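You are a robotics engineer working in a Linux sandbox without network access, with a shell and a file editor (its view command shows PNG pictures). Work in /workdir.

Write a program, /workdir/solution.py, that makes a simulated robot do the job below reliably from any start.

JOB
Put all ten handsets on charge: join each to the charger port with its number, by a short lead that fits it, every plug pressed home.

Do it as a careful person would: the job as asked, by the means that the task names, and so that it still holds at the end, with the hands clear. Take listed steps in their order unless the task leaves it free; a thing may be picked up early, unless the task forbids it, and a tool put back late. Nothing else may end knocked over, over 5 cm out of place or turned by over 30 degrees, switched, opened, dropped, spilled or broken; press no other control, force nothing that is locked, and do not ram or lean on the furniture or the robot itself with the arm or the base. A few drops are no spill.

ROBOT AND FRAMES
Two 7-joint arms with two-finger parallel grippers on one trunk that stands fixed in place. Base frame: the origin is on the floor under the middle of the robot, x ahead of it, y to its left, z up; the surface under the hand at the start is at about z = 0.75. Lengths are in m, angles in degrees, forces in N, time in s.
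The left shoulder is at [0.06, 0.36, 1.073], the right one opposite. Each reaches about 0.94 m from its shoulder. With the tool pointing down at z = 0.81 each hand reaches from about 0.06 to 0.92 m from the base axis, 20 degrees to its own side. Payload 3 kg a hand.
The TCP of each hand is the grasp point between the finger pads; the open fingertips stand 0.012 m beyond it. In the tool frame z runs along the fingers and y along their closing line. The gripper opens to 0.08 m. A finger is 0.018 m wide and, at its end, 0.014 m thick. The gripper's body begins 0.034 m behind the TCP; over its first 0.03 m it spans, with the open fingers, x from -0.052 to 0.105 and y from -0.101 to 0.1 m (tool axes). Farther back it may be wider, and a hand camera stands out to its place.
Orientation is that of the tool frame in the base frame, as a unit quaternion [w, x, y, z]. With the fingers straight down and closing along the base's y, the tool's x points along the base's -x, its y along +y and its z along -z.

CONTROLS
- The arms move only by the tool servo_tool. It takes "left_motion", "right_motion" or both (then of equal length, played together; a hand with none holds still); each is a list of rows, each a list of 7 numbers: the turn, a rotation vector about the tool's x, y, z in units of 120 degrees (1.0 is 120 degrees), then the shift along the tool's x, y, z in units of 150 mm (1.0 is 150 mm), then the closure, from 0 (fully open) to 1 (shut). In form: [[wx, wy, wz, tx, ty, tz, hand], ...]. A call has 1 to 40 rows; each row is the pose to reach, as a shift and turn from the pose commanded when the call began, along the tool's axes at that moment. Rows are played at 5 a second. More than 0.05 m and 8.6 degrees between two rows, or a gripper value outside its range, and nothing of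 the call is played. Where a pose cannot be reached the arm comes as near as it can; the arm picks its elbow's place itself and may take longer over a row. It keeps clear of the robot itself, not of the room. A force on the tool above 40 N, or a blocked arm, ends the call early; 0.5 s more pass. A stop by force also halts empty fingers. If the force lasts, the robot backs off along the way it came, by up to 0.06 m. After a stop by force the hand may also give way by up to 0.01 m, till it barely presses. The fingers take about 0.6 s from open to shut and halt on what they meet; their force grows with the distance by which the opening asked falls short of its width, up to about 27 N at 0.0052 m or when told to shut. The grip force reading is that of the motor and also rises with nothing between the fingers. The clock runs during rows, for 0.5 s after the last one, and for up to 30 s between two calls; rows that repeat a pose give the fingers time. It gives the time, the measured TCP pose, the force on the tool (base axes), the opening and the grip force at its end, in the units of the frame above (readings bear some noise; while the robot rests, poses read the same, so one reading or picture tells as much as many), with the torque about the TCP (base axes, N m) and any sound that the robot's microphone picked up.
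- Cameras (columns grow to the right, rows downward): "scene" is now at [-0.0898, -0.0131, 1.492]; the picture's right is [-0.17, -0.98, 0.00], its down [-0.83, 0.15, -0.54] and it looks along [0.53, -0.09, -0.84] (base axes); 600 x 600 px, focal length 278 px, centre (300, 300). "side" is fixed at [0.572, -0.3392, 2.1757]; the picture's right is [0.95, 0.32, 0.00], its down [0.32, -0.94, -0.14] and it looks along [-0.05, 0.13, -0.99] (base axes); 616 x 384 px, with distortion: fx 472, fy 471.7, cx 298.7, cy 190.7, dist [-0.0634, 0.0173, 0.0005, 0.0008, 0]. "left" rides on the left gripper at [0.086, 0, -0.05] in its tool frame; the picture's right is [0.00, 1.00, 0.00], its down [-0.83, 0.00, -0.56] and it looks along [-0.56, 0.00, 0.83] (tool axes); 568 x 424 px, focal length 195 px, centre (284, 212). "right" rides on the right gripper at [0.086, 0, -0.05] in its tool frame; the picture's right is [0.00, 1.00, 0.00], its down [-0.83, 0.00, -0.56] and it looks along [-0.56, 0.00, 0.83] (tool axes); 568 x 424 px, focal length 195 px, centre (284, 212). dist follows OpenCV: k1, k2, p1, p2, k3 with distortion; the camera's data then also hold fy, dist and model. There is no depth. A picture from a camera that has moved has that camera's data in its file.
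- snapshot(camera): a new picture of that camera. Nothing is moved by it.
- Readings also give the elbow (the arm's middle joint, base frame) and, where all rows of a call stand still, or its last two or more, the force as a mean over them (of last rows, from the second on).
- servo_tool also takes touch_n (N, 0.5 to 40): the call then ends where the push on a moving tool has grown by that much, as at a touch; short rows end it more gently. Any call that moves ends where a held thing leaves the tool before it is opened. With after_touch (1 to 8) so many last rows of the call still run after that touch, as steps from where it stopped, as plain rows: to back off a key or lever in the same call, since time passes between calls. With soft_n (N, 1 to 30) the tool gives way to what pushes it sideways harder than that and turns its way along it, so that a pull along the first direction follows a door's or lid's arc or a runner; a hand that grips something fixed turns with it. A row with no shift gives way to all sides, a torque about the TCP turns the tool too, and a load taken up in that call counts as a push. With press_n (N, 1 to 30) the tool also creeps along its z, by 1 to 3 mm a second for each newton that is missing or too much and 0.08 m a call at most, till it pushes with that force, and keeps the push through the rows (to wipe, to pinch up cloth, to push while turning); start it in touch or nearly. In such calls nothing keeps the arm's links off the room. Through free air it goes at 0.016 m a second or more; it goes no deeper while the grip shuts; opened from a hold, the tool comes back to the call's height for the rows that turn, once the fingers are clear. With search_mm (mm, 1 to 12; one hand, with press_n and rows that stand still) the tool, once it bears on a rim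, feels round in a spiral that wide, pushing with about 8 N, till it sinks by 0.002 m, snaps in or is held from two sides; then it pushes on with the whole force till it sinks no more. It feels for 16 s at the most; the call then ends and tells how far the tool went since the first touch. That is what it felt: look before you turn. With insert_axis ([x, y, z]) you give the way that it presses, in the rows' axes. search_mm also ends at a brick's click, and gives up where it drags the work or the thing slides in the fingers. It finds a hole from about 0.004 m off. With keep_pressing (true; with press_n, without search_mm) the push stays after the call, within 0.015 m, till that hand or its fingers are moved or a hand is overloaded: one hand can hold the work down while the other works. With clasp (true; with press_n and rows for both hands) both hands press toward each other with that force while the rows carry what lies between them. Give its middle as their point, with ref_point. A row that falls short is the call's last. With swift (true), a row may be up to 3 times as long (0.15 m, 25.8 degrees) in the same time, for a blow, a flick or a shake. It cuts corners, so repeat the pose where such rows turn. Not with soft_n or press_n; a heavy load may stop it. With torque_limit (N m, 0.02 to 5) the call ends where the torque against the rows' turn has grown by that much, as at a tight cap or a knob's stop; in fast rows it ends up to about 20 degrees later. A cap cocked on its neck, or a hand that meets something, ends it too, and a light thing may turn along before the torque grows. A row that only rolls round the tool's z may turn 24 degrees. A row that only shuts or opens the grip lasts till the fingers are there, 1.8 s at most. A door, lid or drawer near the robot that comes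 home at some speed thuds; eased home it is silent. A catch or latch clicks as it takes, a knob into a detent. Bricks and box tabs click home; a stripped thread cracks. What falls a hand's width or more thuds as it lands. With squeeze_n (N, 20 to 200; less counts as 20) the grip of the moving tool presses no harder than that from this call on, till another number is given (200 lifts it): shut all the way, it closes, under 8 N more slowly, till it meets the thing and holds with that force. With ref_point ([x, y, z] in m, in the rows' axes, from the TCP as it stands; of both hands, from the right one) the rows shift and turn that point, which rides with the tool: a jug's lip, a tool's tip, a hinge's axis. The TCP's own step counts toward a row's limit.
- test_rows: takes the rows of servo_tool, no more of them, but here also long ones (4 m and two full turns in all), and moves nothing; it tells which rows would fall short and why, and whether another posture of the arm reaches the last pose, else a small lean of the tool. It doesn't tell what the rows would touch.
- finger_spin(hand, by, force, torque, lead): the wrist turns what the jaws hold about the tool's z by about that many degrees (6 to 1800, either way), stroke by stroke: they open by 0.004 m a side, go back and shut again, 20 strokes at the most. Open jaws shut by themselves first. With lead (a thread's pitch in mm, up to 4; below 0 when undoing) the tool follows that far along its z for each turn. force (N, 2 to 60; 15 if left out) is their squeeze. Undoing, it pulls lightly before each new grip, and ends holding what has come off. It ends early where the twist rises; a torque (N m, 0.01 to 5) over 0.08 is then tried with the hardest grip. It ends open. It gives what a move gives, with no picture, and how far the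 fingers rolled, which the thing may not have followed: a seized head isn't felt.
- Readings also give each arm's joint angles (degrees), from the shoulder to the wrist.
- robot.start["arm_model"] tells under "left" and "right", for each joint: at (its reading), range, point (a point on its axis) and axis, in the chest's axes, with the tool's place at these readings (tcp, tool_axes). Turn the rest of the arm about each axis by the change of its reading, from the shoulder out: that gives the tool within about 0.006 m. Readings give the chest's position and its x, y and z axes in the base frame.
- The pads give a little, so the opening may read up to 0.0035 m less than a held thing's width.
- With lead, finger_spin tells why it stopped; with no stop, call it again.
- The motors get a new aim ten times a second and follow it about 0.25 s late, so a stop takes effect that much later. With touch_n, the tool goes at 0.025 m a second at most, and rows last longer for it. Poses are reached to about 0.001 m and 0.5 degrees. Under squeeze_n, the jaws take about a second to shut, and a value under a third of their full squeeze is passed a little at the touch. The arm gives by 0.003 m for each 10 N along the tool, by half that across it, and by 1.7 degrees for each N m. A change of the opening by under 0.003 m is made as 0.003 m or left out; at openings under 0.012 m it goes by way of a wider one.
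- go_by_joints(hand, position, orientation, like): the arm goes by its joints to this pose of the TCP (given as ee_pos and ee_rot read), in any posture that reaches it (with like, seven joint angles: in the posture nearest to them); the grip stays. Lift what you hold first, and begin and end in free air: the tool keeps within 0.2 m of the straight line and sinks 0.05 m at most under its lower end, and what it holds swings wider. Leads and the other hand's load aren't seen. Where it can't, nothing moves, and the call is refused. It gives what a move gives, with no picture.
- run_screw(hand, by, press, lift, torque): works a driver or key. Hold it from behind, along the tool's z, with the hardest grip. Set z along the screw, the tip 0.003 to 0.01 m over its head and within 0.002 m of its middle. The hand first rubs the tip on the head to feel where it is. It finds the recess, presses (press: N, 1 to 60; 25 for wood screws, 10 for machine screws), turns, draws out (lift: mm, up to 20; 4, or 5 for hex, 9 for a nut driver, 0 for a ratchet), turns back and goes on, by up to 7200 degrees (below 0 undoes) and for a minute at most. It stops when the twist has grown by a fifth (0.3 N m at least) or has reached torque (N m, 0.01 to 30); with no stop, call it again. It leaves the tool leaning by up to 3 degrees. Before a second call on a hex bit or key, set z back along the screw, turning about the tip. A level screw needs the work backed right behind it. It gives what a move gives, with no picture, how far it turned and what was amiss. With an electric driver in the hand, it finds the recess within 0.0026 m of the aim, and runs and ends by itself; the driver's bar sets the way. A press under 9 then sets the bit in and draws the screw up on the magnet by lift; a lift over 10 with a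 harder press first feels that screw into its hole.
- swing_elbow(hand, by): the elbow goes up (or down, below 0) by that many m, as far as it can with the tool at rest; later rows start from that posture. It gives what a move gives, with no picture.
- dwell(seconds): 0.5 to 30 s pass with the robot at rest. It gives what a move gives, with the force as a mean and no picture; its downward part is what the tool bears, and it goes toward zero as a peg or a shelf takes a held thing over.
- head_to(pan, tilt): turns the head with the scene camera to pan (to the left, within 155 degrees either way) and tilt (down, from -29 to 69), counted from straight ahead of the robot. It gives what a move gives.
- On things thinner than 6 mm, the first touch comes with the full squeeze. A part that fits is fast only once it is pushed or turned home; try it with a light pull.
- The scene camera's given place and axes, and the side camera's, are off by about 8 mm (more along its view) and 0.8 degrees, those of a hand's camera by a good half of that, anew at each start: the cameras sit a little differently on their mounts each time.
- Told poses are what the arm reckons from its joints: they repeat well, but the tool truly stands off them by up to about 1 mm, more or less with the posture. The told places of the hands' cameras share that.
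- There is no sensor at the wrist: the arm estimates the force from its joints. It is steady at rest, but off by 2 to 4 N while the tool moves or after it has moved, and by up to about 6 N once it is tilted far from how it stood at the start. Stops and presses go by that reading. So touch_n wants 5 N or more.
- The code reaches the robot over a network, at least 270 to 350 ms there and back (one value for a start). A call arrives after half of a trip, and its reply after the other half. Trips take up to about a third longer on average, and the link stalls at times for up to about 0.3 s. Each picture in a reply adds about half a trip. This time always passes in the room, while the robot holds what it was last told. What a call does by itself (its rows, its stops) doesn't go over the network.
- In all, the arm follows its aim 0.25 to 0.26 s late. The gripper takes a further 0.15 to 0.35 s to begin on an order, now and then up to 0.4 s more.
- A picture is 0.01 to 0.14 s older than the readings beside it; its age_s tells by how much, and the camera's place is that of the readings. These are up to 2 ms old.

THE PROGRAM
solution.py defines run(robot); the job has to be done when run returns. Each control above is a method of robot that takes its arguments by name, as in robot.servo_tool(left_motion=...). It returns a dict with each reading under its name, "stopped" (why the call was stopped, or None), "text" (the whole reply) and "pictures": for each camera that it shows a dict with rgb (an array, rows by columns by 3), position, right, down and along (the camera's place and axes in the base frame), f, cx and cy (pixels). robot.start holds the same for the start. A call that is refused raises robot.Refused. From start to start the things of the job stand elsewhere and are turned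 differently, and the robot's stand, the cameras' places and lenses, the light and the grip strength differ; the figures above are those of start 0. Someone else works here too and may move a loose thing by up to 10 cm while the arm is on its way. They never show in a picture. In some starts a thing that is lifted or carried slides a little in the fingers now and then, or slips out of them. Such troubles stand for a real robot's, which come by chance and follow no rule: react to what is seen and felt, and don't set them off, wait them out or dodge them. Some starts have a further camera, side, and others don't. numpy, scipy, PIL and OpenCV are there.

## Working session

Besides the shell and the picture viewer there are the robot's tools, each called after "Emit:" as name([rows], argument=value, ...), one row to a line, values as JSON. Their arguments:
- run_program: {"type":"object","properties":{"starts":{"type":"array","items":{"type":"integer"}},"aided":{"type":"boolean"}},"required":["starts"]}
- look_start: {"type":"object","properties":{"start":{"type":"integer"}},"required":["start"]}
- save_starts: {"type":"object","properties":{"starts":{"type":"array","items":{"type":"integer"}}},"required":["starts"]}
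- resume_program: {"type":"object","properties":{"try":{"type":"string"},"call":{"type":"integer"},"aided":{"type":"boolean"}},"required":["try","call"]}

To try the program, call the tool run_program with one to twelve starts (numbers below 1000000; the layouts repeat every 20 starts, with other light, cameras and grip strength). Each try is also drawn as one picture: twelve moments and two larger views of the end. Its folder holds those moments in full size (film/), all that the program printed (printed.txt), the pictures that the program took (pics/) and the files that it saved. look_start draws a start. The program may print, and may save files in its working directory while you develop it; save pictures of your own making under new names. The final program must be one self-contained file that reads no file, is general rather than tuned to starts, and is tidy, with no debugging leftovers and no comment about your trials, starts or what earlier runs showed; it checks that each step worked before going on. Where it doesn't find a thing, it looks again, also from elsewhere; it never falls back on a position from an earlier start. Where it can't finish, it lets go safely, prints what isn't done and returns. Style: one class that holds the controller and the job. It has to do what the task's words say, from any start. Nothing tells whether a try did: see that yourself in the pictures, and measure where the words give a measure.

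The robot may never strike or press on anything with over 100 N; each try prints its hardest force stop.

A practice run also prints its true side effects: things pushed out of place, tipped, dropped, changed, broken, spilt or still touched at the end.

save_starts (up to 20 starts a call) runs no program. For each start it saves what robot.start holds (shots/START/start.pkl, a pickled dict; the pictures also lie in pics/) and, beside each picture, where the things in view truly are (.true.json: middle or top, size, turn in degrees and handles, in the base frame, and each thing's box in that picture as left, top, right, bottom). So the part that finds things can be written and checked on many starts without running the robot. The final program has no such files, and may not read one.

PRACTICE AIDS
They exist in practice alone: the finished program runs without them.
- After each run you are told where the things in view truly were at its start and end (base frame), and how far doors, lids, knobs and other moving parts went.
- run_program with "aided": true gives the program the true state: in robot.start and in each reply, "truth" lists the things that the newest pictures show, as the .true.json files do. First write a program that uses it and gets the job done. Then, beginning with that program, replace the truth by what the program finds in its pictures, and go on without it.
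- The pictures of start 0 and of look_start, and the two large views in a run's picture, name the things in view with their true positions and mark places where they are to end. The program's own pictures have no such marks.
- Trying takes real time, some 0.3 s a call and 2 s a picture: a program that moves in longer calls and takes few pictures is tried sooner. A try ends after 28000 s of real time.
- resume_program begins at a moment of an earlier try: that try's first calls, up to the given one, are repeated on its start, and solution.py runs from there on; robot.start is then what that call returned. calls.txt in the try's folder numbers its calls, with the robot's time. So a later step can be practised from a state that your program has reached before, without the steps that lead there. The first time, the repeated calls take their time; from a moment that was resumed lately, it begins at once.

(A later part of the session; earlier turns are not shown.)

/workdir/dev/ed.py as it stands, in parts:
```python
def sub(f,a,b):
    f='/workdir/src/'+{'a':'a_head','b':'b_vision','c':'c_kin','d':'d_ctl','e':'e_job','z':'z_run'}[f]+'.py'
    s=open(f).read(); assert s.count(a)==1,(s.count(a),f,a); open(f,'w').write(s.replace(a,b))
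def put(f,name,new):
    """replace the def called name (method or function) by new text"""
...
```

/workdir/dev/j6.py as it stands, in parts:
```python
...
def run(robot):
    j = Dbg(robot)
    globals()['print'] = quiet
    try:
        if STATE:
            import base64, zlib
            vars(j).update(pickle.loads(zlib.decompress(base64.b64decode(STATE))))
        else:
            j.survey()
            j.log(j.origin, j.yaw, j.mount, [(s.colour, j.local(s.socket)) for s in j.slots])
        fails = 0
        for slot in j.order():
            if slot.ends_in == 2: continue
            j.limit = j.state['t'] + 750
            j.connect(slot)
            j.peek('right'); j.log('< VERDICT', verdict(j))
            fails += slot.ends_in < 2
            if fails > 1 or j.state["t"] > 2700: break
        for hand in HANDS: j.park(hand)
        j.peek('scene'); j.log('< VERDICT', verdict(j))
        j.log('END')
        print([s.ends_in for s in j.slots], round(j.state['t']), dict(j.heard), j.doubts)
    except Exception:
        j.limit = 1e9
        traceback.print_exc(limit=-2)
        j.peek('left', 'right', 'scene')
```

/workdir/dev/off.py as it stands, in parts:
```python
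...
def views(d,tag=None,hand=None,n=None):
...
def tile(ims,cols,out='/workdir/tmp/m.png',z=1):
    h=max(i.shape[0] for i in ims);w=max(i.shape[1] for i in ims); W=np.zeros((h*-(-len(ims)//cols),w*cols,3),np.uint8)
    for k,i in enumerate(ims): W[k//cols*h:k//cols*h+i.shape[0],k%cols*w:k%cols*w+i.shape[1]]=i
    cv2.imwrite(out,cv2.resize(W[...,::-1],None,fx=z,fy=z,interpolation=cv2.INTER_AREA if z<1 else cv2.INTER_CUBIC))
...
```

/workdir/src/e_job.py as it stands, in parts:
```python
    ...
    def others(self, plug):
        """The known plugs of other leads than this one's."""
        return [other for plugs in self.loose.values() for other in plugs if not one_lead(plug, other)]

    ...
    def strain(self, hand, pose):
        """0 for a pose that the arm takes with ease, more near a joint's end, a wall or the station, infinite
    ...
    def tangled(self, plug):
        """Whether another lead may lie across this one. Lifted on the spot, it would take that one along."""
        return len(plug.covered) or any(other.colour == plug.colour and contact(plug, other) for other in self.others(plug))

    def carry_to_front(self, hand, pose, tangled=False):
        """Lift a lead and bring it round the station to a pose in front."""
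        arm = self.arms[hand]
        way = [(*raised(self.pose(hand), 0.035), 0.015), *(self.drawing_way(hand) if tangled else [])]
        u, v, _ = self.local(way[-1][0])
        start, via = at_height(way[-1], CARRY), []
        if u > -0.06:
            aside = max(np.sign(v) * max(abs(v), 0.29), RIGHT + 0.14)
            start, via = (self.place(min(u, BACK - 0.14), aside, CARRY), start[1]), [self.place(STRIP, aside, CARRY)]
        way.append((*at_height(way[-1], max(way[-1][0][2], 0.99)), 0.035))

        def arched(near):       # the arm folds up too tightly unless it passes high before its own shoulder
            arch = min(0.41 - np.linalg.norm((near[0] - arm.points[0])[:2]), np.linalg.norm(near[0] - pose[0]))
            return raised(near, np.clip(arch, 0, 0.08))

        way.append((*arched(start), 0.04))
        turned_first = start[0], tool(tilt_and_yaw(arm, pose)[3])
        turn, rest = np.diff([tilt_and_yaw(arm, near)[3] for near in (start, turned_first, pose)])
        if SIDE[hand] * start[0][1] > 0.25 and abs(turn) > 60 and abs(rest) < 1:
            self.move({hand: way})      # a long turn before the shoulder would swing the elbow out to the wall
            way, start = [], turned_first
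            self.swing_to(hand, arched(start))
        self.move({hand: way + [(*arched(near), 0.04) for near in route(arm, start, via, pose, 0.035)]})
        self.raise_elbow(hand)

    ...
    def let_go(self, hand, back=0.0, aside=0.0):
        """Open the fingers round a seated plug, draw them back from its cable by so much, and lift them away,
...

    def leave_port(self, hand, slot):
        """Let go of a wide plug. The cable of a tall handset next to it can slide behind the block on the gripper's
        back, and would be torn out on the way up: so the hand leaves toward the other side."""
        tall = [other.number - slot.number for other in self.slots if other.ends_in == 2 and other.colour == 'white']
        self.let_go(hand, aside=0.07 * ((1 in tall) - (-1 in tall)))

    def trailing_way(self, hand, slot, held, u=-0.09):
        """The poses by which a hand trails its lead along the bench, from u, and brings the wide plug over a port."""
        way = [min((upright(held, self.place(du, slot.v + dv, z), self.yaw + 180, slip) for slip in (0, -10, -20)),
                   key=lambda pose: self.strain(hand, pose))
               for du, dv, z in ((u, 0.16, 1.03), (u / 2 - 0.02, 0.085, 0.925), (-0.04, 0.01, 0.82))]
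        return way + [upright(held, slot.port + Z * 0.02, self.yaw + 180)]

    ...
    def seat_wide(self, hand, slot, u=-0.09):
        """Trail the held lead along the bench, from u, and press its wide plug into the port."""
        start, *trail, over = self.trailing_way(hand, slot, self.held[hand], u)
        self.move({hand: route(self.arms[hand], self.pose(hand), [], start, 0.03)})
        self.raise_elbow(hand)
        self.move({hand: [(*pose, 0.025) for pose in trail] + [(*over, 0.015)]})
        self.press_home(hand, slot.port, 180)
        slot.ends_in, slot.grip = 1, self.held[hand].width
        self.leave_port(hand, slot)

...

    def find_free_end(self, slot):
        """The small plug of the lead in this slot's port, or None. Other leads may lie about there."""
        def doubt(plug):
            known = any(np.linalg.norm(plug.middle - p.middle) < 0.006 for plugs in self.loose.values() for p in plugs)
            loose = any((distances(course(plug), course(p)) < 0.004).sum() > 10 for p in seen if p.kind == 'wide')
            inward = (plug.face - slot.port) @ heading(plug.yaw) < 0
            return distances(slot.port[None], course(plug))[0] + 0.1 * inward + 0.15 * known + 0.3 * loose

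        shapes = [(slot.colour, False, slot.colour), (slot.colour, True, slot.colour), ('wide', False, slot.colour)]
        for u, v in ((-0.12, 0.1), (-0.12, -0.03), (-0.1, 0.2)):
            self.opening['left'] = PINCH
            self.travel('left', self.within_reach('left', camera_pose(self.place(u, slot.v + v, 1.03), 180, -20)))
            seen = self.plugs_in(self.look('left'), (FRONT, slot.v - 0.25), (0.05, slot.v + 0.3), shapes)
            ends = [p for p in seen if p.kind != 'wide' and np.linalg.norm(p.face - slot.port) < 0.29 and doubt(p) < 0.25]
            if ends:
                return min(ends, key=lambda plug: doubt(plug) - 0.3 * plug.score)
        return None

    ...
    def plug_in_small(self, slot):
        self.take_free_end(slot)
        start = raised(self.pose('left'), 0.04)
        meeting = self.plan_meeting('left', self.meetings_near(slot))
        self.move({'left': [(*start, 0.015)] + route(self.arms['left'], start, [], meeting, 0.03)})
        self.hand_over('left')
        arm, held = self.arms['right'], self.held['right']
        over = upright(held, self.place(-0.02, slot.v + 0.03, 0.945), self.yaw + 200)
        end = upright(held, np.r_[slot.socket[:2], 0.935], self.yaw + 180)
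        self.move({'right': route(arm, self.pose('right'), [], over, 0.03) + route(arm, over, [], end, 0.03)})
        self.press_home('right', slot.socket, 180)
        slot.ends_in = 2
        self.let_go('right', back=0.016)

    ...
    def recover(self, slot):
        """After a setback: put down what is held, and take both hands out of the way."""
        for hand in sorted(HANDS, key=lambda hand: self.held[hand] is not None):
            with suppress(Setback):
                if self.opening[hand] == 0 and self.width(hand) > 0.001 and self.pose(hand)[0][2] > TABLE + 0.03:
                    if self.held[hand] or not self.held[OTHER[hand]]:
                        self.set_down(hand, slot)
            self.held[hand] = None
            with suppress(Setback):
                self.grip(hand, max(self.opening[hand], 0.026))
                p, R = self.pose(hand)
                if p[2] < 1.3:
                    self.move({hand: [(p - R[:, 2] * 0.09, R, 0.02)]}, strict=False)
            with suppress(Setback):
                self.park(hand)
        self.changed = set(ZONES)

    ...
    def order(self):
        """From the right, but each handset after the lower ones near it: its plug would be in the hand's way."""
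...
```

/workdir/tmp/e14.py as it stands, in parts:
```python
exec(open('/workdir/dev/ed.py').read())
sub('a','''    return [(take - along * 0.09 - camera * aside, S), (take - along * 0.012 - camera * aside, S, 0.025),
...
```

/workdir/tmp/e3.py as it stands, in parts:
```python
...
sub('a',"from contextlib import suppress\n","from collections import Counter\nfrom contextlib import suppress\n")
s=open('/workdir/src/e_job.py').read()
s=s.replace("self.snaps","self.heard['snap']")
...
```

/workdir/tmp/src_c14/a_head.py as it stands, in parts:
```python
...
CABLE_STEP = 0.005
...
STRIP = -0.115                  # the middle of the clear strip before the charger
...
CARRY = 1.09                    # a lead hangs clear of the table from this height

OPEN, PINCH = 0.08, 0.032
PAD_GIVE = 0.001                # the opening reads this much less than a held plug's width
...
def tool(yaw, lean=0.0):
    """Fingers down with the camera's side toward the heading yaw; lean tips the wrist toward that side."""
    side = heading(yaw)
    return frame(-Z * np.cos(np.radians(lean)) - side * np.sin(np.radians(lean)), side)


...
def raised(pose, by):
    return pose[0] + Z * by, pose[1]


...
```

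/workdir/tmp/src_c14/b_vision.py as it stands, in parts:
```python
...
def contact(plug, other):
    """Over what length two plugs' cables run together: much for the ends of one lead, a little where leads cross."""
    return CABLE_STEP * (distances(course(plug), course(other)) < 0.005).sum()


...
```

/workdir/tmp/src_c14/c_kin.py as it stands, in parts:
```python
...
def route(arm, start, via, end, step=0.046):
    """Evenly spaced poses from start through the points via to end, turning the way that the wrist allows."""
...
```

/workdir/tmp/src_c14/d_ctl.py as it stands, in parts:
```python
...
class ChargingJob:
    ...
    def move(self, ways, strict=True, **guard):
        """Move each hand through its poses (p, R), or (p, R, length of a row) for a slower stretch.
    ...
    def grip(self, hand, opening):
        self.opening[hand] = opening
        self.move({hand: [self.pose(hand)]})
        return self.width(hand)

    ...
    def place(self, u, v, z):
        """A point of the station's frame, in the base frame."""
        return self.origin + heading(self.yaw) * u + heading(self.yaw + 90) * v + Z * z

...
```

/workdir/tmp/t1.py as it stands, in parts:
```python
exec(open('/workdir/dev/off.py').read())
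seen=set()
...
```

```bash
cd /workdir; python3 - <<'P'
exec(open('/workdir/dev/ed.py').read())
put('e','let_go','''    def leave_port(self, hand):
        """Let go of a wide plug. A finished lead next to it may lie round the block on the gripper's back, and would
        be torn out on the way up. So the hand first draws back, and where it still feels a pull, tries either side."""
        def low(u, v):
            poses = [(port + self.place(u, v, 0.005) - self.origin, tool(self.yaw + 180, lean)) for lean in (20, 10, 0)]
            return min(poses, key=lambda pose: self.strain(hand, pose))

        self.held[hand] = None
        self.grip(hand, AJAR)
        port, _ = self.pose(hand)
        for pose in (low(-0.055, 0), low(-0.045, 0.05), low(-0.045, -0.05), low(-0.09, 0)):
            with suppress(Setback):
                self.move({hand: [(*pose, 0.005)]}, strict=False, touch_n=6)
                self.move({hand: [(*raised(pose, 0.1), 0.0045)]}, strict=False, touch_n=6)
                return
            self.move({hand: [(*low(-0.035, 0), 0.01)]}, strict=False)

    def leave_socket(self, hand):
        """Let go of a small plug, draw the fingers back from its cable, and lift them away."""
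        self.held[hand] = None
        self.grip(hand, AJAR)
        p, R = self.pose(hand)
        p, up = p - R[:, 0] * 0.016, -R[:, 2]
        clear = min([(p + up * 0.14, R), (p + Z * 0.14, R)], key=lambda pose: self.strain(hand, pose) > 0.6)
        self.move({hand: [(p + up * 0.003, R, 0.01), (p + up * 0.04, R, 0.012), (*clear, 0.03)]}, strict=False)
''')
s=open('src/e_job.py').read()
a=s.index('    def leave_port(self, hand, slot):'); b=s.index('    def trailing_way')
s=s[:a]+s[b:]
s=s.replace('self.leave_port(hand, slot)','self.leave_port(hand)').replace("self.let_go('right', back=0.016)","self.leave_socket('right')")
s=s.replace('max(self.opening[hand], 0.026)','max(self.opening[hand], AJAR)')
s=s.replace('[self.place(STRIP, aside, CARRY)]','[self.place(-0.09, aside, CARRY)]')
s=s.replace('route(arm, start, via, pose, 0.035)]})','route(arm, start, via, pose, 0.028)]})')
s=s.replace('''        return len(plug.covered) or any(other.colour == plug.colour and contact(plug, other) for other in self.others(plug))''','''        return (len(plug.cable) * CABLE_STEP < 0.1 or len(plug.covered) > 0
                or any(other.colour == plug.colour and contact(plug, other) for other in self.others(plug)))''')
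open('src/e_job.py','w').write(s)
sub('a','OPEN, PINCH = 0.08, 0.032','OPEN, PINCH, AJAR = 0.08, 0.032, 0.026')
s=open('dev/j6.py').read()
s=s.replace("for slot in j.order():","for slot in j.order() * 2:").replace("if fails > 1 or","if fails > 2 or").replace("[s.ends_in for s in j.slots]","[s.ends_in + 10 * s.hanging for s in j.slots]")
open('dev/j6.py','w').write(s)
P
grep -n "leave_port\|leave_socket\|let_go" src/*.py; dev/mk.sh dev/j6.py; rm -rf tmp/src_c15; cp -r src tmp/src_c15
```

```text
src/e_job.py:470:    def leave_port(self, hand):
src/e_job.py:487:    def leave_socket(self, hand):
src/e_job.py:519:        self.leave_port(hand)
src/e_job.py:544:            self.leave_port(hand)
src/e_job.py:550:            self.leave_port(hand)
src/e_job.py:624:        self.leave_socket('right')
```

Emit:
run_program(starts=[94,95,96,61], aided=true)

```text
start 94: the program ran to its end; ended at 1695 s after 739 calls; force stops 0; side effects: none; picture: runs/048_start94/film.png
truly, at the start (base frame, m): short white lead middle [0.614, 0.273, 0.752]; wide white plug middle [0.604, 0.184, 0.754], turned -82.0 degrees; narrow white plug middle [0.646, 0.19, 0.753], turned 100.0 degrees; short black lead middle [0.286, -0.426, 0.752]; wide black plug middle [0.317, -0.341, 0.754], turned 56.0 degrees; round-pin black plug middle [0.352, -0.364, 0.754], turned -138.0 degrees; short white lead middle [0.501, 0.226, 0.752]; wide white plug middle [0.468, 0.143, 0.754], turned -98.0 degrees; narrow white plug middle [0.509, 0.137, 0.753], turned 85.0 degrees; short white lead middle [0.304, 0.091, 0.752]; wide white plug middle [0.267, 0.01, 0.754], turned -100.0 degrees; narrow white plug middle [0.309, 0.002, 0.753], turned 82.0 degrees; short black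 lead middle [0.609, -0.446, 0.755]; wide black plug middle [0.607, -0.358, 0.754], turned 87.0 degrees; round-pin black plug middle [0.649, -0.365, 0.754], turned -169.0 degrees; short white lead middle [0.607, -0.514, 0.752]
truly, at the end (base frame, m): short white lead middle [0.614, 0.273, 0.752]; wide white plug middle [0.604, 0.184, 0.754], turned -82.0 degrees; narrow white plug middle [0.646, 0.19, 0.753], turned 100.0 degrees; short black lead middle [0.473, -0.287, 0.855]; wide black plug middle [0.433, -0.286, 0.79], turned -91.0 degrees; round-pin black plug middle [0.508, -0.286, 0.884], turned 89.0 degrees; short white lead middle [0.501, 0.226, 0.752]; wide white plug middle [0.468, 0.143, 0.754], turned -98.0 degrees; narrow white plug middle [0.509, 0.137, 0.753], turned 85.0 degrees; short white lead middle [0.461, -0.363, 0.888]; wide white plug middle [0.432, -0.324, 0.79], turned -90.0 degrees; narrow white plug middle [0.508, -0.324, 0.914], turned -91.0 degrees; short black lead middle [0.609, -0.446, 0.755]; wide black plug middle [0.607, -0.358, 0.754], turned 87.0 degrees; round-pin black plug middle [0.649, -0.365, 0.754], turned -169.0 degrees; short white lead middle [0.607, -0.514, 0.752]
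Traceback (most recent call last):
  File "solution.py", line 750, in look
    picture = self.call('snapshot', camera=hand)['pictures'][hand]
              ~~~~~~~~~^^^^^^^^^^^^^^^^^^^^^^^^^
  File "solution.py", line 1616, in call
    if s.state['t'] > s.limit: raise RuntimeError('too long')
                               ^^^^^^^^^^^^^^^^^^^^^^^^^^^^^^
RuntimeError: too long

start 95: the program ran to its end; ended at 2013 s after 877 calls; force stops 0; side effects: none; picture: runs/048_start95/film.png
truly, at the start (base frame, m): short white lead middle [0.599, 0.242, 0.753]; wide white plug middle [0.628, 0.158, 0.755], turned -59.0 degrees; narrow white plug middle [0.662, 0.179, 0.753], turned 58.0 degrees; short black lead middle [0.326, -0.55, 0.752]; wide black plug middle [0.287, -0.468, 0.754], turned 102.0 degrees; round-pin black plug middle [0.329, -0.46, 0.754], turned -93.0 degrees; short white lead middle [0.496, 0.246, 0.752]; wide white plug middle [0.452, 0.168, 0.754], turned -106.0 degrees; narrow white plug middle [0.492, 0.156, 0.753], turned 77.0 degrees; short white lead middle [0.312, 0.231, 0.752]; wide white plug middle [0.271, 0.152, 0.754], turned -104.0 degrees; narrow white plug middle [0.311, 0.142, 0.753], turned 79.0 degrees; short black lead middle [0.663, -0.533, 0.752]; wide black plug middle [0.627, -0.45, 0.754], turned 100.0 degrees; round-pin black plug middle [0.668, -0.443, 0.754], turned -94.0 degrees; short white lead middle [0.505, -0.503, 0.752]
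truly, at the end (base frame, m): short white lead middle [0.444, -0.224, 0.9]; wide white plug middle [0.432, -0.248, 0.789], turned -90.0 degrees; narrow white plug middle [0.509, -0.248, 0.914], turned 89.0 degrees; short black lead middle [0.48, -0.311, 0.886]; wide black plug middle [0.432, -0.286, 0.79], turned -89.0 degrees; round-pin black plug middle [0.508, -0.286, 0.884], turned -1.0 degrees; short white lead middle [0.442, -0.118, 0.904]; wide white plug middle [0.432, -0.096, 0.79], turned -90.0 degrees; narrow white plug middle [0.508, -0.096, 0.914], turned 90.0 degrees; short white lead middle [0.442, 0.041, 0.897]; wide white plug middle [0.432, 0.018, 0.79], turned -90.0 degrees; narrow white plug middle [0.508, 0.018, 0.914], turned 90.0 degrees; short black lead middle [0.456, -0.104, 0.895]; wide black plug middle [0.432, -0.134, 0.79], turned -89.0 degrees; round-pin black plug middle [0.508, -0.134, 0.884], turned 90.0 degrees; short white lead middle [0.467, -0.02, 0.893]
[2, 2, 2, 2, 2, 2, 2, 2, 2, 2] 2012 {'snap': 20, 'thud': 4} []

start 96: the program ran to its end; ended at 2927 s after 1375 calls; force stops 0; side effects: none; picture: runs/048_start96/film.png
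truly, at the start (base frame, m): short white lead middle [0.637, 0.202, 0.752]; wide white plug middle [0.621, 0.114, 0.754], turned -87.0 degrees; narrow white plug middle [0.663, 0.117, 0.753], turned 96.0 degrees; short black lead middle [0.373, -0.458, 0.753]; wide black plug middle [0.313, -0.392, 0.754], turned 119.0 degrees; round-pin black plug middle [0.349, -0.372, 0.754], turned -61.0 degrees; short white lead middle [0.453, 0.218, 0.752]; wide white plug middle [0.454, 0.129, 0.754], turned -75.0 degrees; narrow white plug middle [0.495, 0.14, 0.753], turned 107.0 degrees; short white lead middle [0.344, 0.207, 0.752]; wide white plug middle [0.296, 0.134, 0.754], turned -111.0 degrees; narrow white plug middle [0.33, 0.118, 0.753], turned 71.0 degrees; short black lead middle [0.631, -0.586, 0.752]; wide black plug middle [0.61, -0.498, 0.754], turned 90.0 degrees; round-pin black plug middle [0.652, -0.498, 0.754], turned -105.0 degrees; short white lead middle [0.596, -0.436, 0.752]
truly, at the end (base frame, m): short white lead middle [0.455, 0.015, 0.777]; wide white plug middle [0.452, -0.054, 0.788], turned -76.0 degrees; narrow white plug middle [0.457, -0.079, 0.785], turned 53.0 degrees; short black lead middle [0.488, -0.308, 0.892]; wide black plug middle [0.432, -0.286, 0.79], turned -90.0 degrees; round-pin black plug middle [0.508, -0.286, 0.884], turned 90.0 degrees; short white lead middle [0.444, -0.081, 0.904]; wide white plug middle [0.432, -0.058, 0.789], turned -90.0 degrees; narrow white plug middle [0.508, -0.058, 0.914], turned 90.0 degrees; short white lead middle [0.438, -0.264, 0.905]; wide white plug middle [0.432, -0.248, 0.789], turned -89.0 degrees; narrow white plug middle [0.508, -0.248, 0.914], turned 89.0 degrees;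 short black lead middle [0.476, 0.015, 0.875]; wide black plug middle [0.431, -0.02, 0.79], turned -90.0 degrees; round-pin black plug middle [0.508, -0.02, 0.884], turned 90.0 degrees; short white lead middle [0.479, -0.064, 0.89]
Traceback (most recent call last):
  File "solution.py", line 750, in look
    picture = self.call('snapshot', camera=hand)['pictures'][hand]
              ~~~~~~~~~^^^^^^^^^^^^^^^^^^^^^^^^^
  File "solution.py", line 1616, in call
    if s.state['t'] > s.limit: raise RuntimeError('too long')
                               ^^^^^^^^^^^^^^^^^^^^^^^^^^^^^^
RuntimeError: too long

start 61: the program ran to its end; ended at 2311 s after 1031 calls; force stops 0; side effects: none; picture: runs/048_start61/film.png
truly, at the start (base frame, m): short white lead middle [0.577, 0.189, 0.753]; wide white plug middle [0.587, 0.1, 0.754], turned -139.0 degrees; narrow white plug middle [0.626, 0.114, 0.753], turned -115.0 degrees; short black lead middle [0.304, -0.416, 0.755]; wide black plug middle [0.291, -0.324, 0.754], turned 75.0 degrees; round-pin black plug middle [0.332, -0.335, 0.754], turned -113.0 degrees; short white lead middle [0.553, 0.194, 0.754]; wide white plug middle [0.492, 0.127, 0.754], turned -133.0 degrees; narrow white plug middle [0.527, 0.111, 0.754], turned -121.0 degrees; short white lead middle [0.256, 0.25, 0.752]; wide white plug middle [0.276, 0.163, 0.754], turned -64.0 degrees; narrow white plug middle [0.314, 0.182, 0.753], turned 148.0 degrees; short black lead middle [0.65, -0.512, 0.752]; wide black plug middle [0.629, -0.424, 0.754], turned 90.0 degrees; round-pin black plug middle [0.671, -0.424, 0.754], turned -105.0 degrees; short white lead middle [0.506, -0.582, 0.752]
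truly, at the end (base frame, m): short white lead middle [0.46, -0.132, 0.888]; wide white plug middle [0.432, -0.096, 0.79], turned -90.0 degrees; short black lead middle [0.455, -0.32, 0.863]; wide black plug middle [0.432, -0.287, 0.79], turned -89.0 degrees; round-pin black plug middle [0.508, -0.286, 0.884], turned 90.0 degrees; short white lead middle [0.439, -0.184, 0.905]; wide white plug middle [0.432, -0.172, 0.79], turned -90.0 degrees; short white lead middle [0.451, -0.294, 0.898]; wide white plug middle [0.432, -0.324, 0.79], turned -90.0 degrees; short black lead middle [0.458, -0.008, 0.845]; wide black plug middle [0.432, -0.021, 0.79], turned -90.0 degrees; round-pin black plug middle [0.507, -0.02, 0.884], turned 90.0 degrees; short white lead middle [0.472, -0.027, 0.888]; wide white plug middle [0.432, -0.058, 0.79], turned -90.0 degrees; narrow white plug middle [0.507, -0.058, 0.914], turned 90.0 degrees; short black lead middle [0.472, -0.18, 0.876]
[2, 2, 2, 2, 2, 2, 2, 2, 2, 2] 2311 {'snap': 24, 'pop': 0, 'thud': 4} []
```

```bash
cd /workdir; cat dev/lg.sh; dev/lg.sh runs/048_start94 150 | head -150
```

```text
#!/bin/bash
# short log: dev/lg.sh rundir  (events only)
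python3 - "$@" <<'P'
import sys,re
n=0;w=int(sys.argv[2]) if len(sys.argv)>2 else 130;out=[]
for l in open(f'/workdir/runs/{sys.argv[1]}/log.txt'):
    l=l0=l.rstrip()
    if l.startswith('#'):
        n=int(l.split()[0][1:])
        if 'press=' in l:
            m=re.search(r'p=\[[^,]*, [^,]*, ([^\]]*)\]',l); d=re.search(r' : (\[.*?\])',l); out[-1]+=' [%s%.1f%s%s]'%('' if 'searc' in l else 'R',float(m.group(1))*1000,' %.0f,%.0f,%.0f'%tuple(1000*v for v in eval(d.group(1))) if d and 'snap' not in l else '','+' if 'snap' in l else '')
        elif 'STOP' in l or 'heard' in l: out.append('   #%d %s'%(n,re.sub(r' q=\[[^\]]*\]','',l.split('|',1)[-1])[:w]))
        continue
    l=re.sub(r'(\d\.\d\d\d)\d',r'\1',l); l=re.sub(r'[\[\]<>]|(?<=\D)0(?=\.)','',l[3:]).join([l[:3],'']) if 0 else l; l=(lambda x:x)(l.replace(' [None None]','').replace(' 1.090]','').replace(' 0.900]',''))
    if re.match(r'>+ (plug_in_wide|fetch|pick|lay_anew|lay_out|set_down|restage|drag)|!',l):
        l=re.sub(r'^>+ ','',l).replace('plug_in_','').replace('SETBACK in ','')
        out.append('%d %s'%(n,l[:w]))
    elif re.match(r'<+ (pick|hand_over)',l): out[-1]+=' w'+(re.findall(r' w ([\d.]+)',l0)+['...--'])[0][3:]
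print('\n'.join(out))
PTraceback (most recent call last):
  File "<stdin>", line 3, in <module>
FileNotFoundError: [Errno 2] No such file or directory: '/workdir/runs/runs/048_start94/log.txt'
```

```bash
cd /workdir; dev/lg.sh 048_start94 120 | head -110
```

```text
26 wide [<slot 9>]
44 fetch [<b wide 0.79 (0.322,-0.332) 56 c56> right]
61 pick [right <b wide 0.84 (0.300,-0.089) 258 c56> w150 w072 [801.4+]
   #90  p=[0.376, -0.3158, 1.0592] w=0.0322 F=[-0.5, 2.0, -1.0]  heard: thud
96 lay_anew [<slot 9> -0.090]
   #102  p=[0.4287, -0.2862, 0.8266] w=0.0074 F=[-1.3, 1.6, -2.1]  heard: pop [796.2+]
114 pick [left <b black 0.78 (0.319,-0.150) 204 c12> w101 w070 [902.2+]
138 wide [<slot 10>]
142 pick [right <w wide 0.76 (0.264,-0.001) 259 c56> w151 w072 [802.2+]
171 lay_out [<slot 10> <w white edge 0.69 (0.414,-0.560) 281 c18>]
   #173  p=[0.3601, 0.4, 1.3996] w=0.0321 F=[1.6, 1.6, -2.3]  heard: thud
189 lay_out [<slot 10> <w white 0.73 (0.380,-0.205) 304 c23>]
212 lay_anew [<slot 10> -0.115]
   #218  p=[0.4278, -0.3248, 0.8277] w=0.0074 F=[-0.1, 2.1, -3.5]  heard: pop [796.2+]
230 lay_out [<slot 10> <w white 0.76 (0.351,-0.165) 204 c6>]
244 pick [left <w white 0.84 (0.279,-0.234) 159 c22> w120
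267 !!! hand_over the plug was not taken over
270 set_down [left <slot 10>]
282 lay_out [<slot 10> <w white 0.74 (0.303,-0.158) 105 c28>]
297 pick [left <w white 0.86 (0.274,-0.202) 122 c33> w107 w059 [927.4+]
321 wide [<slot 7>]
329 fetch [<b wide 0.78 (0.450,-0.446) 84 c56> right]
347 pick [right <b wide 0.83 (0.302,-0.035) 255 c29> w151 w072 [804.2+]
   #378  p=[0.3752, -0.2411, 0.9546] w=0.0320 F=[-0.8, 2.0, -1.6]  heard: thud
379 lay_out [<slot 7> <b black 0.80 (0.359,-0.240) 280 c34>]
394 pick [left <b black 0.81 (0.280,-0.006) 142 c22> w100 w072 [899.5+]
418 wide [<slot 8>]
421 fetch [<w wide 0.81 (0.392,-0.187) 314 c56> right]
436 fetch [<w wide 0.85 (0.393,-0.136) 317 c56> right]
451 fetch [<w wide 0.82 (0.393,-0.085) 320 c56> right]
469 pick [right <w wide 0.86 (0.306,-0.027) 261 c25> w151 w072 [803.3+]
497 lay_out [<slot 8> <w white edge 0.73 (0.396,-0.240) 333 c13>]
500 !!! look_closely the plug is not where it was seen
508 lay_out [<slot 8> <w white edge 0.73 (0.396,-0.240) 334 c13>]
511 !!! look_closely the plug is not where it was seen
519 lay_anew [<slot 8> -0.090]
   #525  p=[0.4284, -0.248, 0.827] w=0.0074 F=[-0.1, 1.0, -4.9]  heard: pop [796.4+]
543 lay_anew [<slot 8> -0.090]
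   #549  p=[0.4286, -0.2485, 0.8276] w=0.0073 F=[-0.6, 1.5, -1.7]  heard: pop [797.6+]
567 lay_anew [<slot 8> -0.115]
   #573  p=[0.4274, -0.2483, 0.8269] w=0.0074 F=[-2.9, -0.5, -4.6]  heard: pop [797.0+]
591 lay_anew [<slot 8> -0.090]
   #597  p=[0.4284, -0.2479, 0.8267] w=0.0074 F=[-0.7, 2.1, -2.9]  heard: pop [797.1+]
615 lay_anew [<slot 8> -0.065]
   #621  p=[0.4278, -0.2486, 0.8267] w=0.0074 F=[-0.4, 0.7, -4.0]  heard: pop [797.3+]
639 lay_anew [<slot 8> -0.090]
   #645  p=[0.4281, -0.2481, 0.8273] w=0.0074 F=[-2.8, -0.7, -3.2]  heard: pop [797.3+]
654 !!! small the free end does not come to lie within reach
668 lay_anew [<slot 8> -0.090]
   #674  p=[0.4279, -0.2486, 0.827] w=0.0074 F=[-1.6, 0.4, -3.5]  heard: pop [796.9+]
692 lay_anew [<slot 8> -0.090]
   #698  p=[0.428, -0.2486, 0.8269] w=0.0074 F=[-3.0, 0.8, -5.5]  heard: pop [796.8+]
716 lay_anew [<slot 8> -0.115]
   #722  p=[0.4276, -0.2484, 0.8266] w=0.0072 F=[-3.1, 0.5, -3.6]  heard: pop [797.5+]
```

View /workdir/runs/048_start94/film.png

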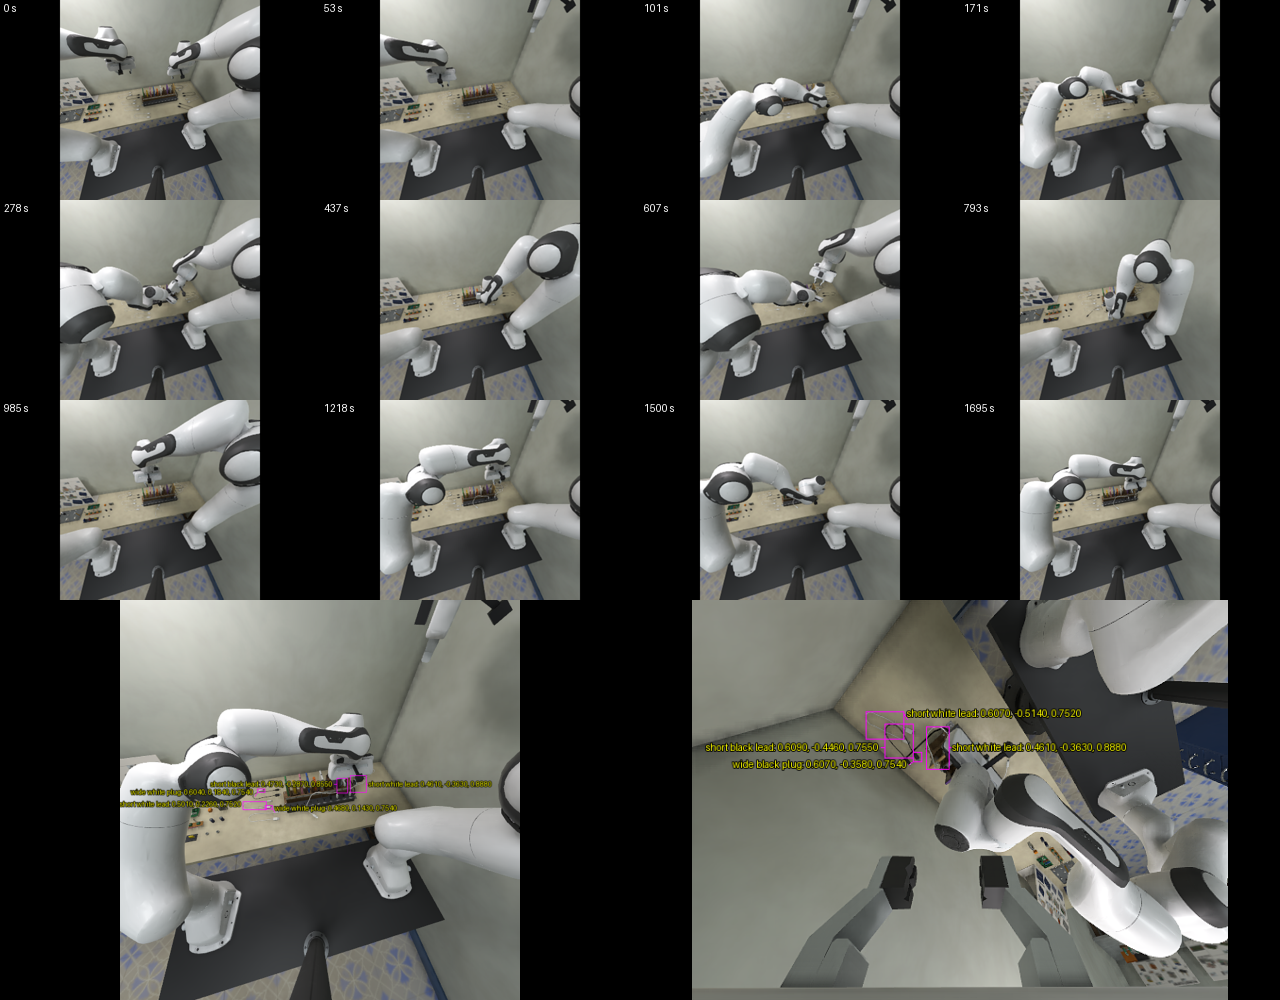

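```bash
cd /workdir; grep -n -A12 "^#8[4] " runs/048_start94/log.txt | cut -c1-150; python3 - <<'P'
exec(open('/workdir/dev/off.py').read())
V=views('048_start94','find_free_end')
print([v.n for v in V])
ims=[]
for v in V:
    if v.n in (92,114,171,378,379,497,508,536,560,584,608,632,113,535,559,583,607,631,93) :
        im=v.rgb[20:260,104:464].copy(); cv2.putText(im,str(v.n),(4,16),0,0.55,(255,0,0),2); ims.append(im)
tile(ims[:12],4)
P
```

```text
116:#84 t=178.7 r=125 servo left_=1 | p=[0.428, -0.2865, 0.8014] w=0.0263 F=[-0.3, -0.4, 0.7] q=[38, 58, 34, 80, -62, 53, 98] 
117-#85 t=181.9 r=128 servo touch=6 left_=12 | p=[0.373, -0.2867, 0.8058] w=0.0263 F=[2.1, 0.4, -1.8] q=[40, 54, 35, 87, -62, 52, 104] 
118-#86 t=187.4 r=133 servo touch=6 left_=23 | p=[0.3735, -0.2865, 0.9069] w=0.0263 F=[0.4, -0.3, -2.3] q=[36, 45, 40, 89, -56, 59, 98] 
119-> plug_in_small [<slot 9>]
120->> find_free_end [<slot 9>]
121-#87 t=190.6 r=136 servo left_=10 | p=[0.3755, -0.187, 1.0602] w=0.0321 F=[-0.8, -0.4, -2.0] q=[8, 36, 61, 89, -13, 80, 69] 
122-#88 t=192.0 r=137 servo left_=3 | p=[0.3754, -0.1851, 0.9531] w=0.0322 F=[0.5, 0.2, -0.2] q=[10, 43, 57, 96, -18, 69, 70] 
123-#89 t=192.0 r=138 snaps camer=left 
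124-#90 t=195.8 r=141 servo left_=6 | p=[0.376, -0.3158, 1.0592] w=0.0322 F=[-0.5, 2.0, -1.0] q=[47, 63, 46, 29, -22, 103, 71]  heard: thud
125-#91 t=197.3 r=142 servo left_=3 | p=[0.376, -0.3176, 0.9543] w=0.0322 F=[-2.6, 2.2, 0.9] q=[38, 61, 46, 53, -21, 84, 71] 
126-#92 t=197.3 r=143 snaps camer=left 
127-#93 t=201.6 r=145 servo left_=9 | p=[0.3962, -0.0864, 1.0596] w=0.0322 F=[-1.5, -0.3, -1.2] q=[12, 12, 38, 106, 8, 77, 48] 
128-#94 t=203.6 r=146 go_by hand=left | p=[0.3967, -0.0867, 1.0597] w=0.0322 F=[1.5, 2.0, -1.8] q=[39, 10, 10, 106, 14, 78, 44] 
[89, 92, 96, 114, 171, 189, 206, 209, 212, 230, 244, 282, 297, 376, 379, 394, 497, 508, 519, 537, 540, 543, 561, 564, 567, 585, 588, 591, 609, 612, 615, 633, 636, 639, 662, 665, 668, 686, 689, 692, 710, 713, 716, 734]
```

View /workdir/tmp/m.png

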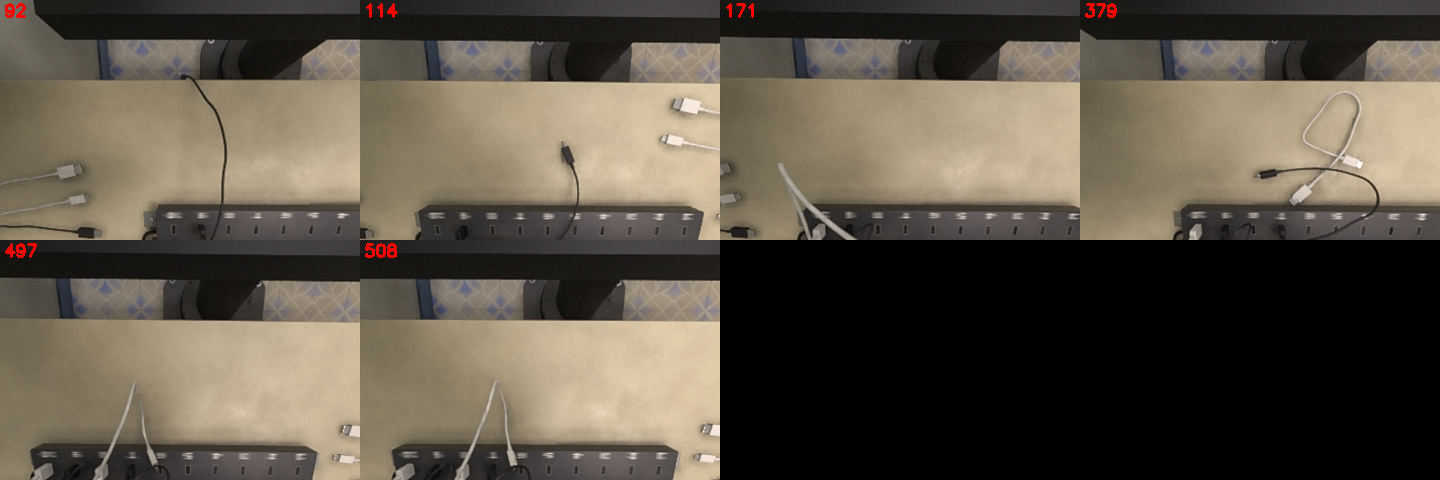

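```bash
cd /workdir; for r in 95 61 96; do echo == $r; dev/lg.sh 048_start$r 70 | grep -v -E "^[0-9]+ (pick|fetch|wide)" | cut -c1-110 | awk '{printf "%s | ", $0} END {print ""}' | sed 's/p=\[[^]]*\]//g; s/F=\[[^]]*\]//g; s/  */ /g' | cut -c1-2600; done
```

```text
== 95
 #91 w=0.0324 heard: thud | 162 lay_out [<slot 10> <w white 0.89 (0.359,-0.159) 82 c44>] | #255 w=0.0324 heard: thud | 257 lay_out [<slot 7> <b black 0.89 (0.386,-0.254) 319 c56>] | #432 w=0.0324 heard: thud | 596 lay_out [<slot 2> <b black 0.90 (0.339,0.117) 86 c56>] | #752 w=0.0324 heard: thud | 
== 61
222 !!! hand_over the plug was not taken over | 225 set_down [right <slot 7>] | #262 w=0.0262 STOP 14 (l | 274 lay_anew [<slot 7> -0.090] | #280 w=0.0075 heard: pop [796.9+] | #352 w=0.0323 heard: thu | 356 lay_out [<slot 8> <w white edge 0.73 (0.395,-0.209) 12 c38>] | 359 !!! look_closely the plug is not where it was seen | 367 lay_out [<slot 8> <w white edge 0.71 (0.395,-0.145) 10 c42>] | 372 !!! look_closely the plug is not where it was seen | 380 lay_out [<slot 8> <w white edge 0.69 (0.398,-0.145) 8 c43>] | 388 !!! lay_out the fingers shut on nothing | 396 lay_anew [<slot 8> -0.090] | #402 w=0.0075 heard: pop [797.8 -1,0,-6] [R795.9+] | #718 w=0.0320 heard: thud | 726 lay_anew [<slot 2> -0.090] | #733 w=0.0075 heard: pop [795.8+] | #802 w=0.0262 STOP 8 (left | #804 w=0.0265 STOP 8 (left | #806 w=0.0260 STOP 8 (left | #808 w=0.0262 STOP 5 (left | #873 w=0.0323 heard: thud | 881 lay_anew [<slot 3> -0.090] | #887 w=0.0075 heard: pop [797.0+] | #896 w=0.0265 STOP 12 (le | #986 w=0.0323 heard: thud | 988 lay_out [<slot 1> <w white edge 0.70 (0.322,0.174) 196 c24>] | 
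== 96
89 lay_out [<slot 9> <b black 0.70 (0.365,-0.194) 261 c12>] | 252 !!! press_home the plug did not go home | 253 set_down [left <slot 7>] | #295 w=0.0322 heard: thud | 306 !!! small the left hand fell short of its aim | 307 set_down [left <slot 7>] | #604 w=0.0324 heard: thud | 607 lay_out [<slot 2> <b black 0.82 (0.326,0.157) 175 c22>] | #661 w=0.0000 STOP 7 (left hand | 661 !!! fetch stopped in row 7 (left hand): the held thing left the tool; | #730 w=0.0324 heard: thud | #812 w=0.0324 heard: pop, th | 821 lay_anew [<slot 3> -0.090] | 830 !!! lay_anew the wide plug did not come out | 857 lay_anew [<slot 3> -0.090] | 865 !!! lay_anew the wide plug was not caught cleanly | 1009 !!! choose_plug no loose white lead was found | 1072 !!! choose_plug no loose white lead was found | 1135 !!! choose_plug no loose white lead was found | 1198 !!! choose_plug no loose white lead was found | 1261 !!! choose_plug no loose white lead was found | 1324 !!! choose_plug no loose white lead was found | 
```

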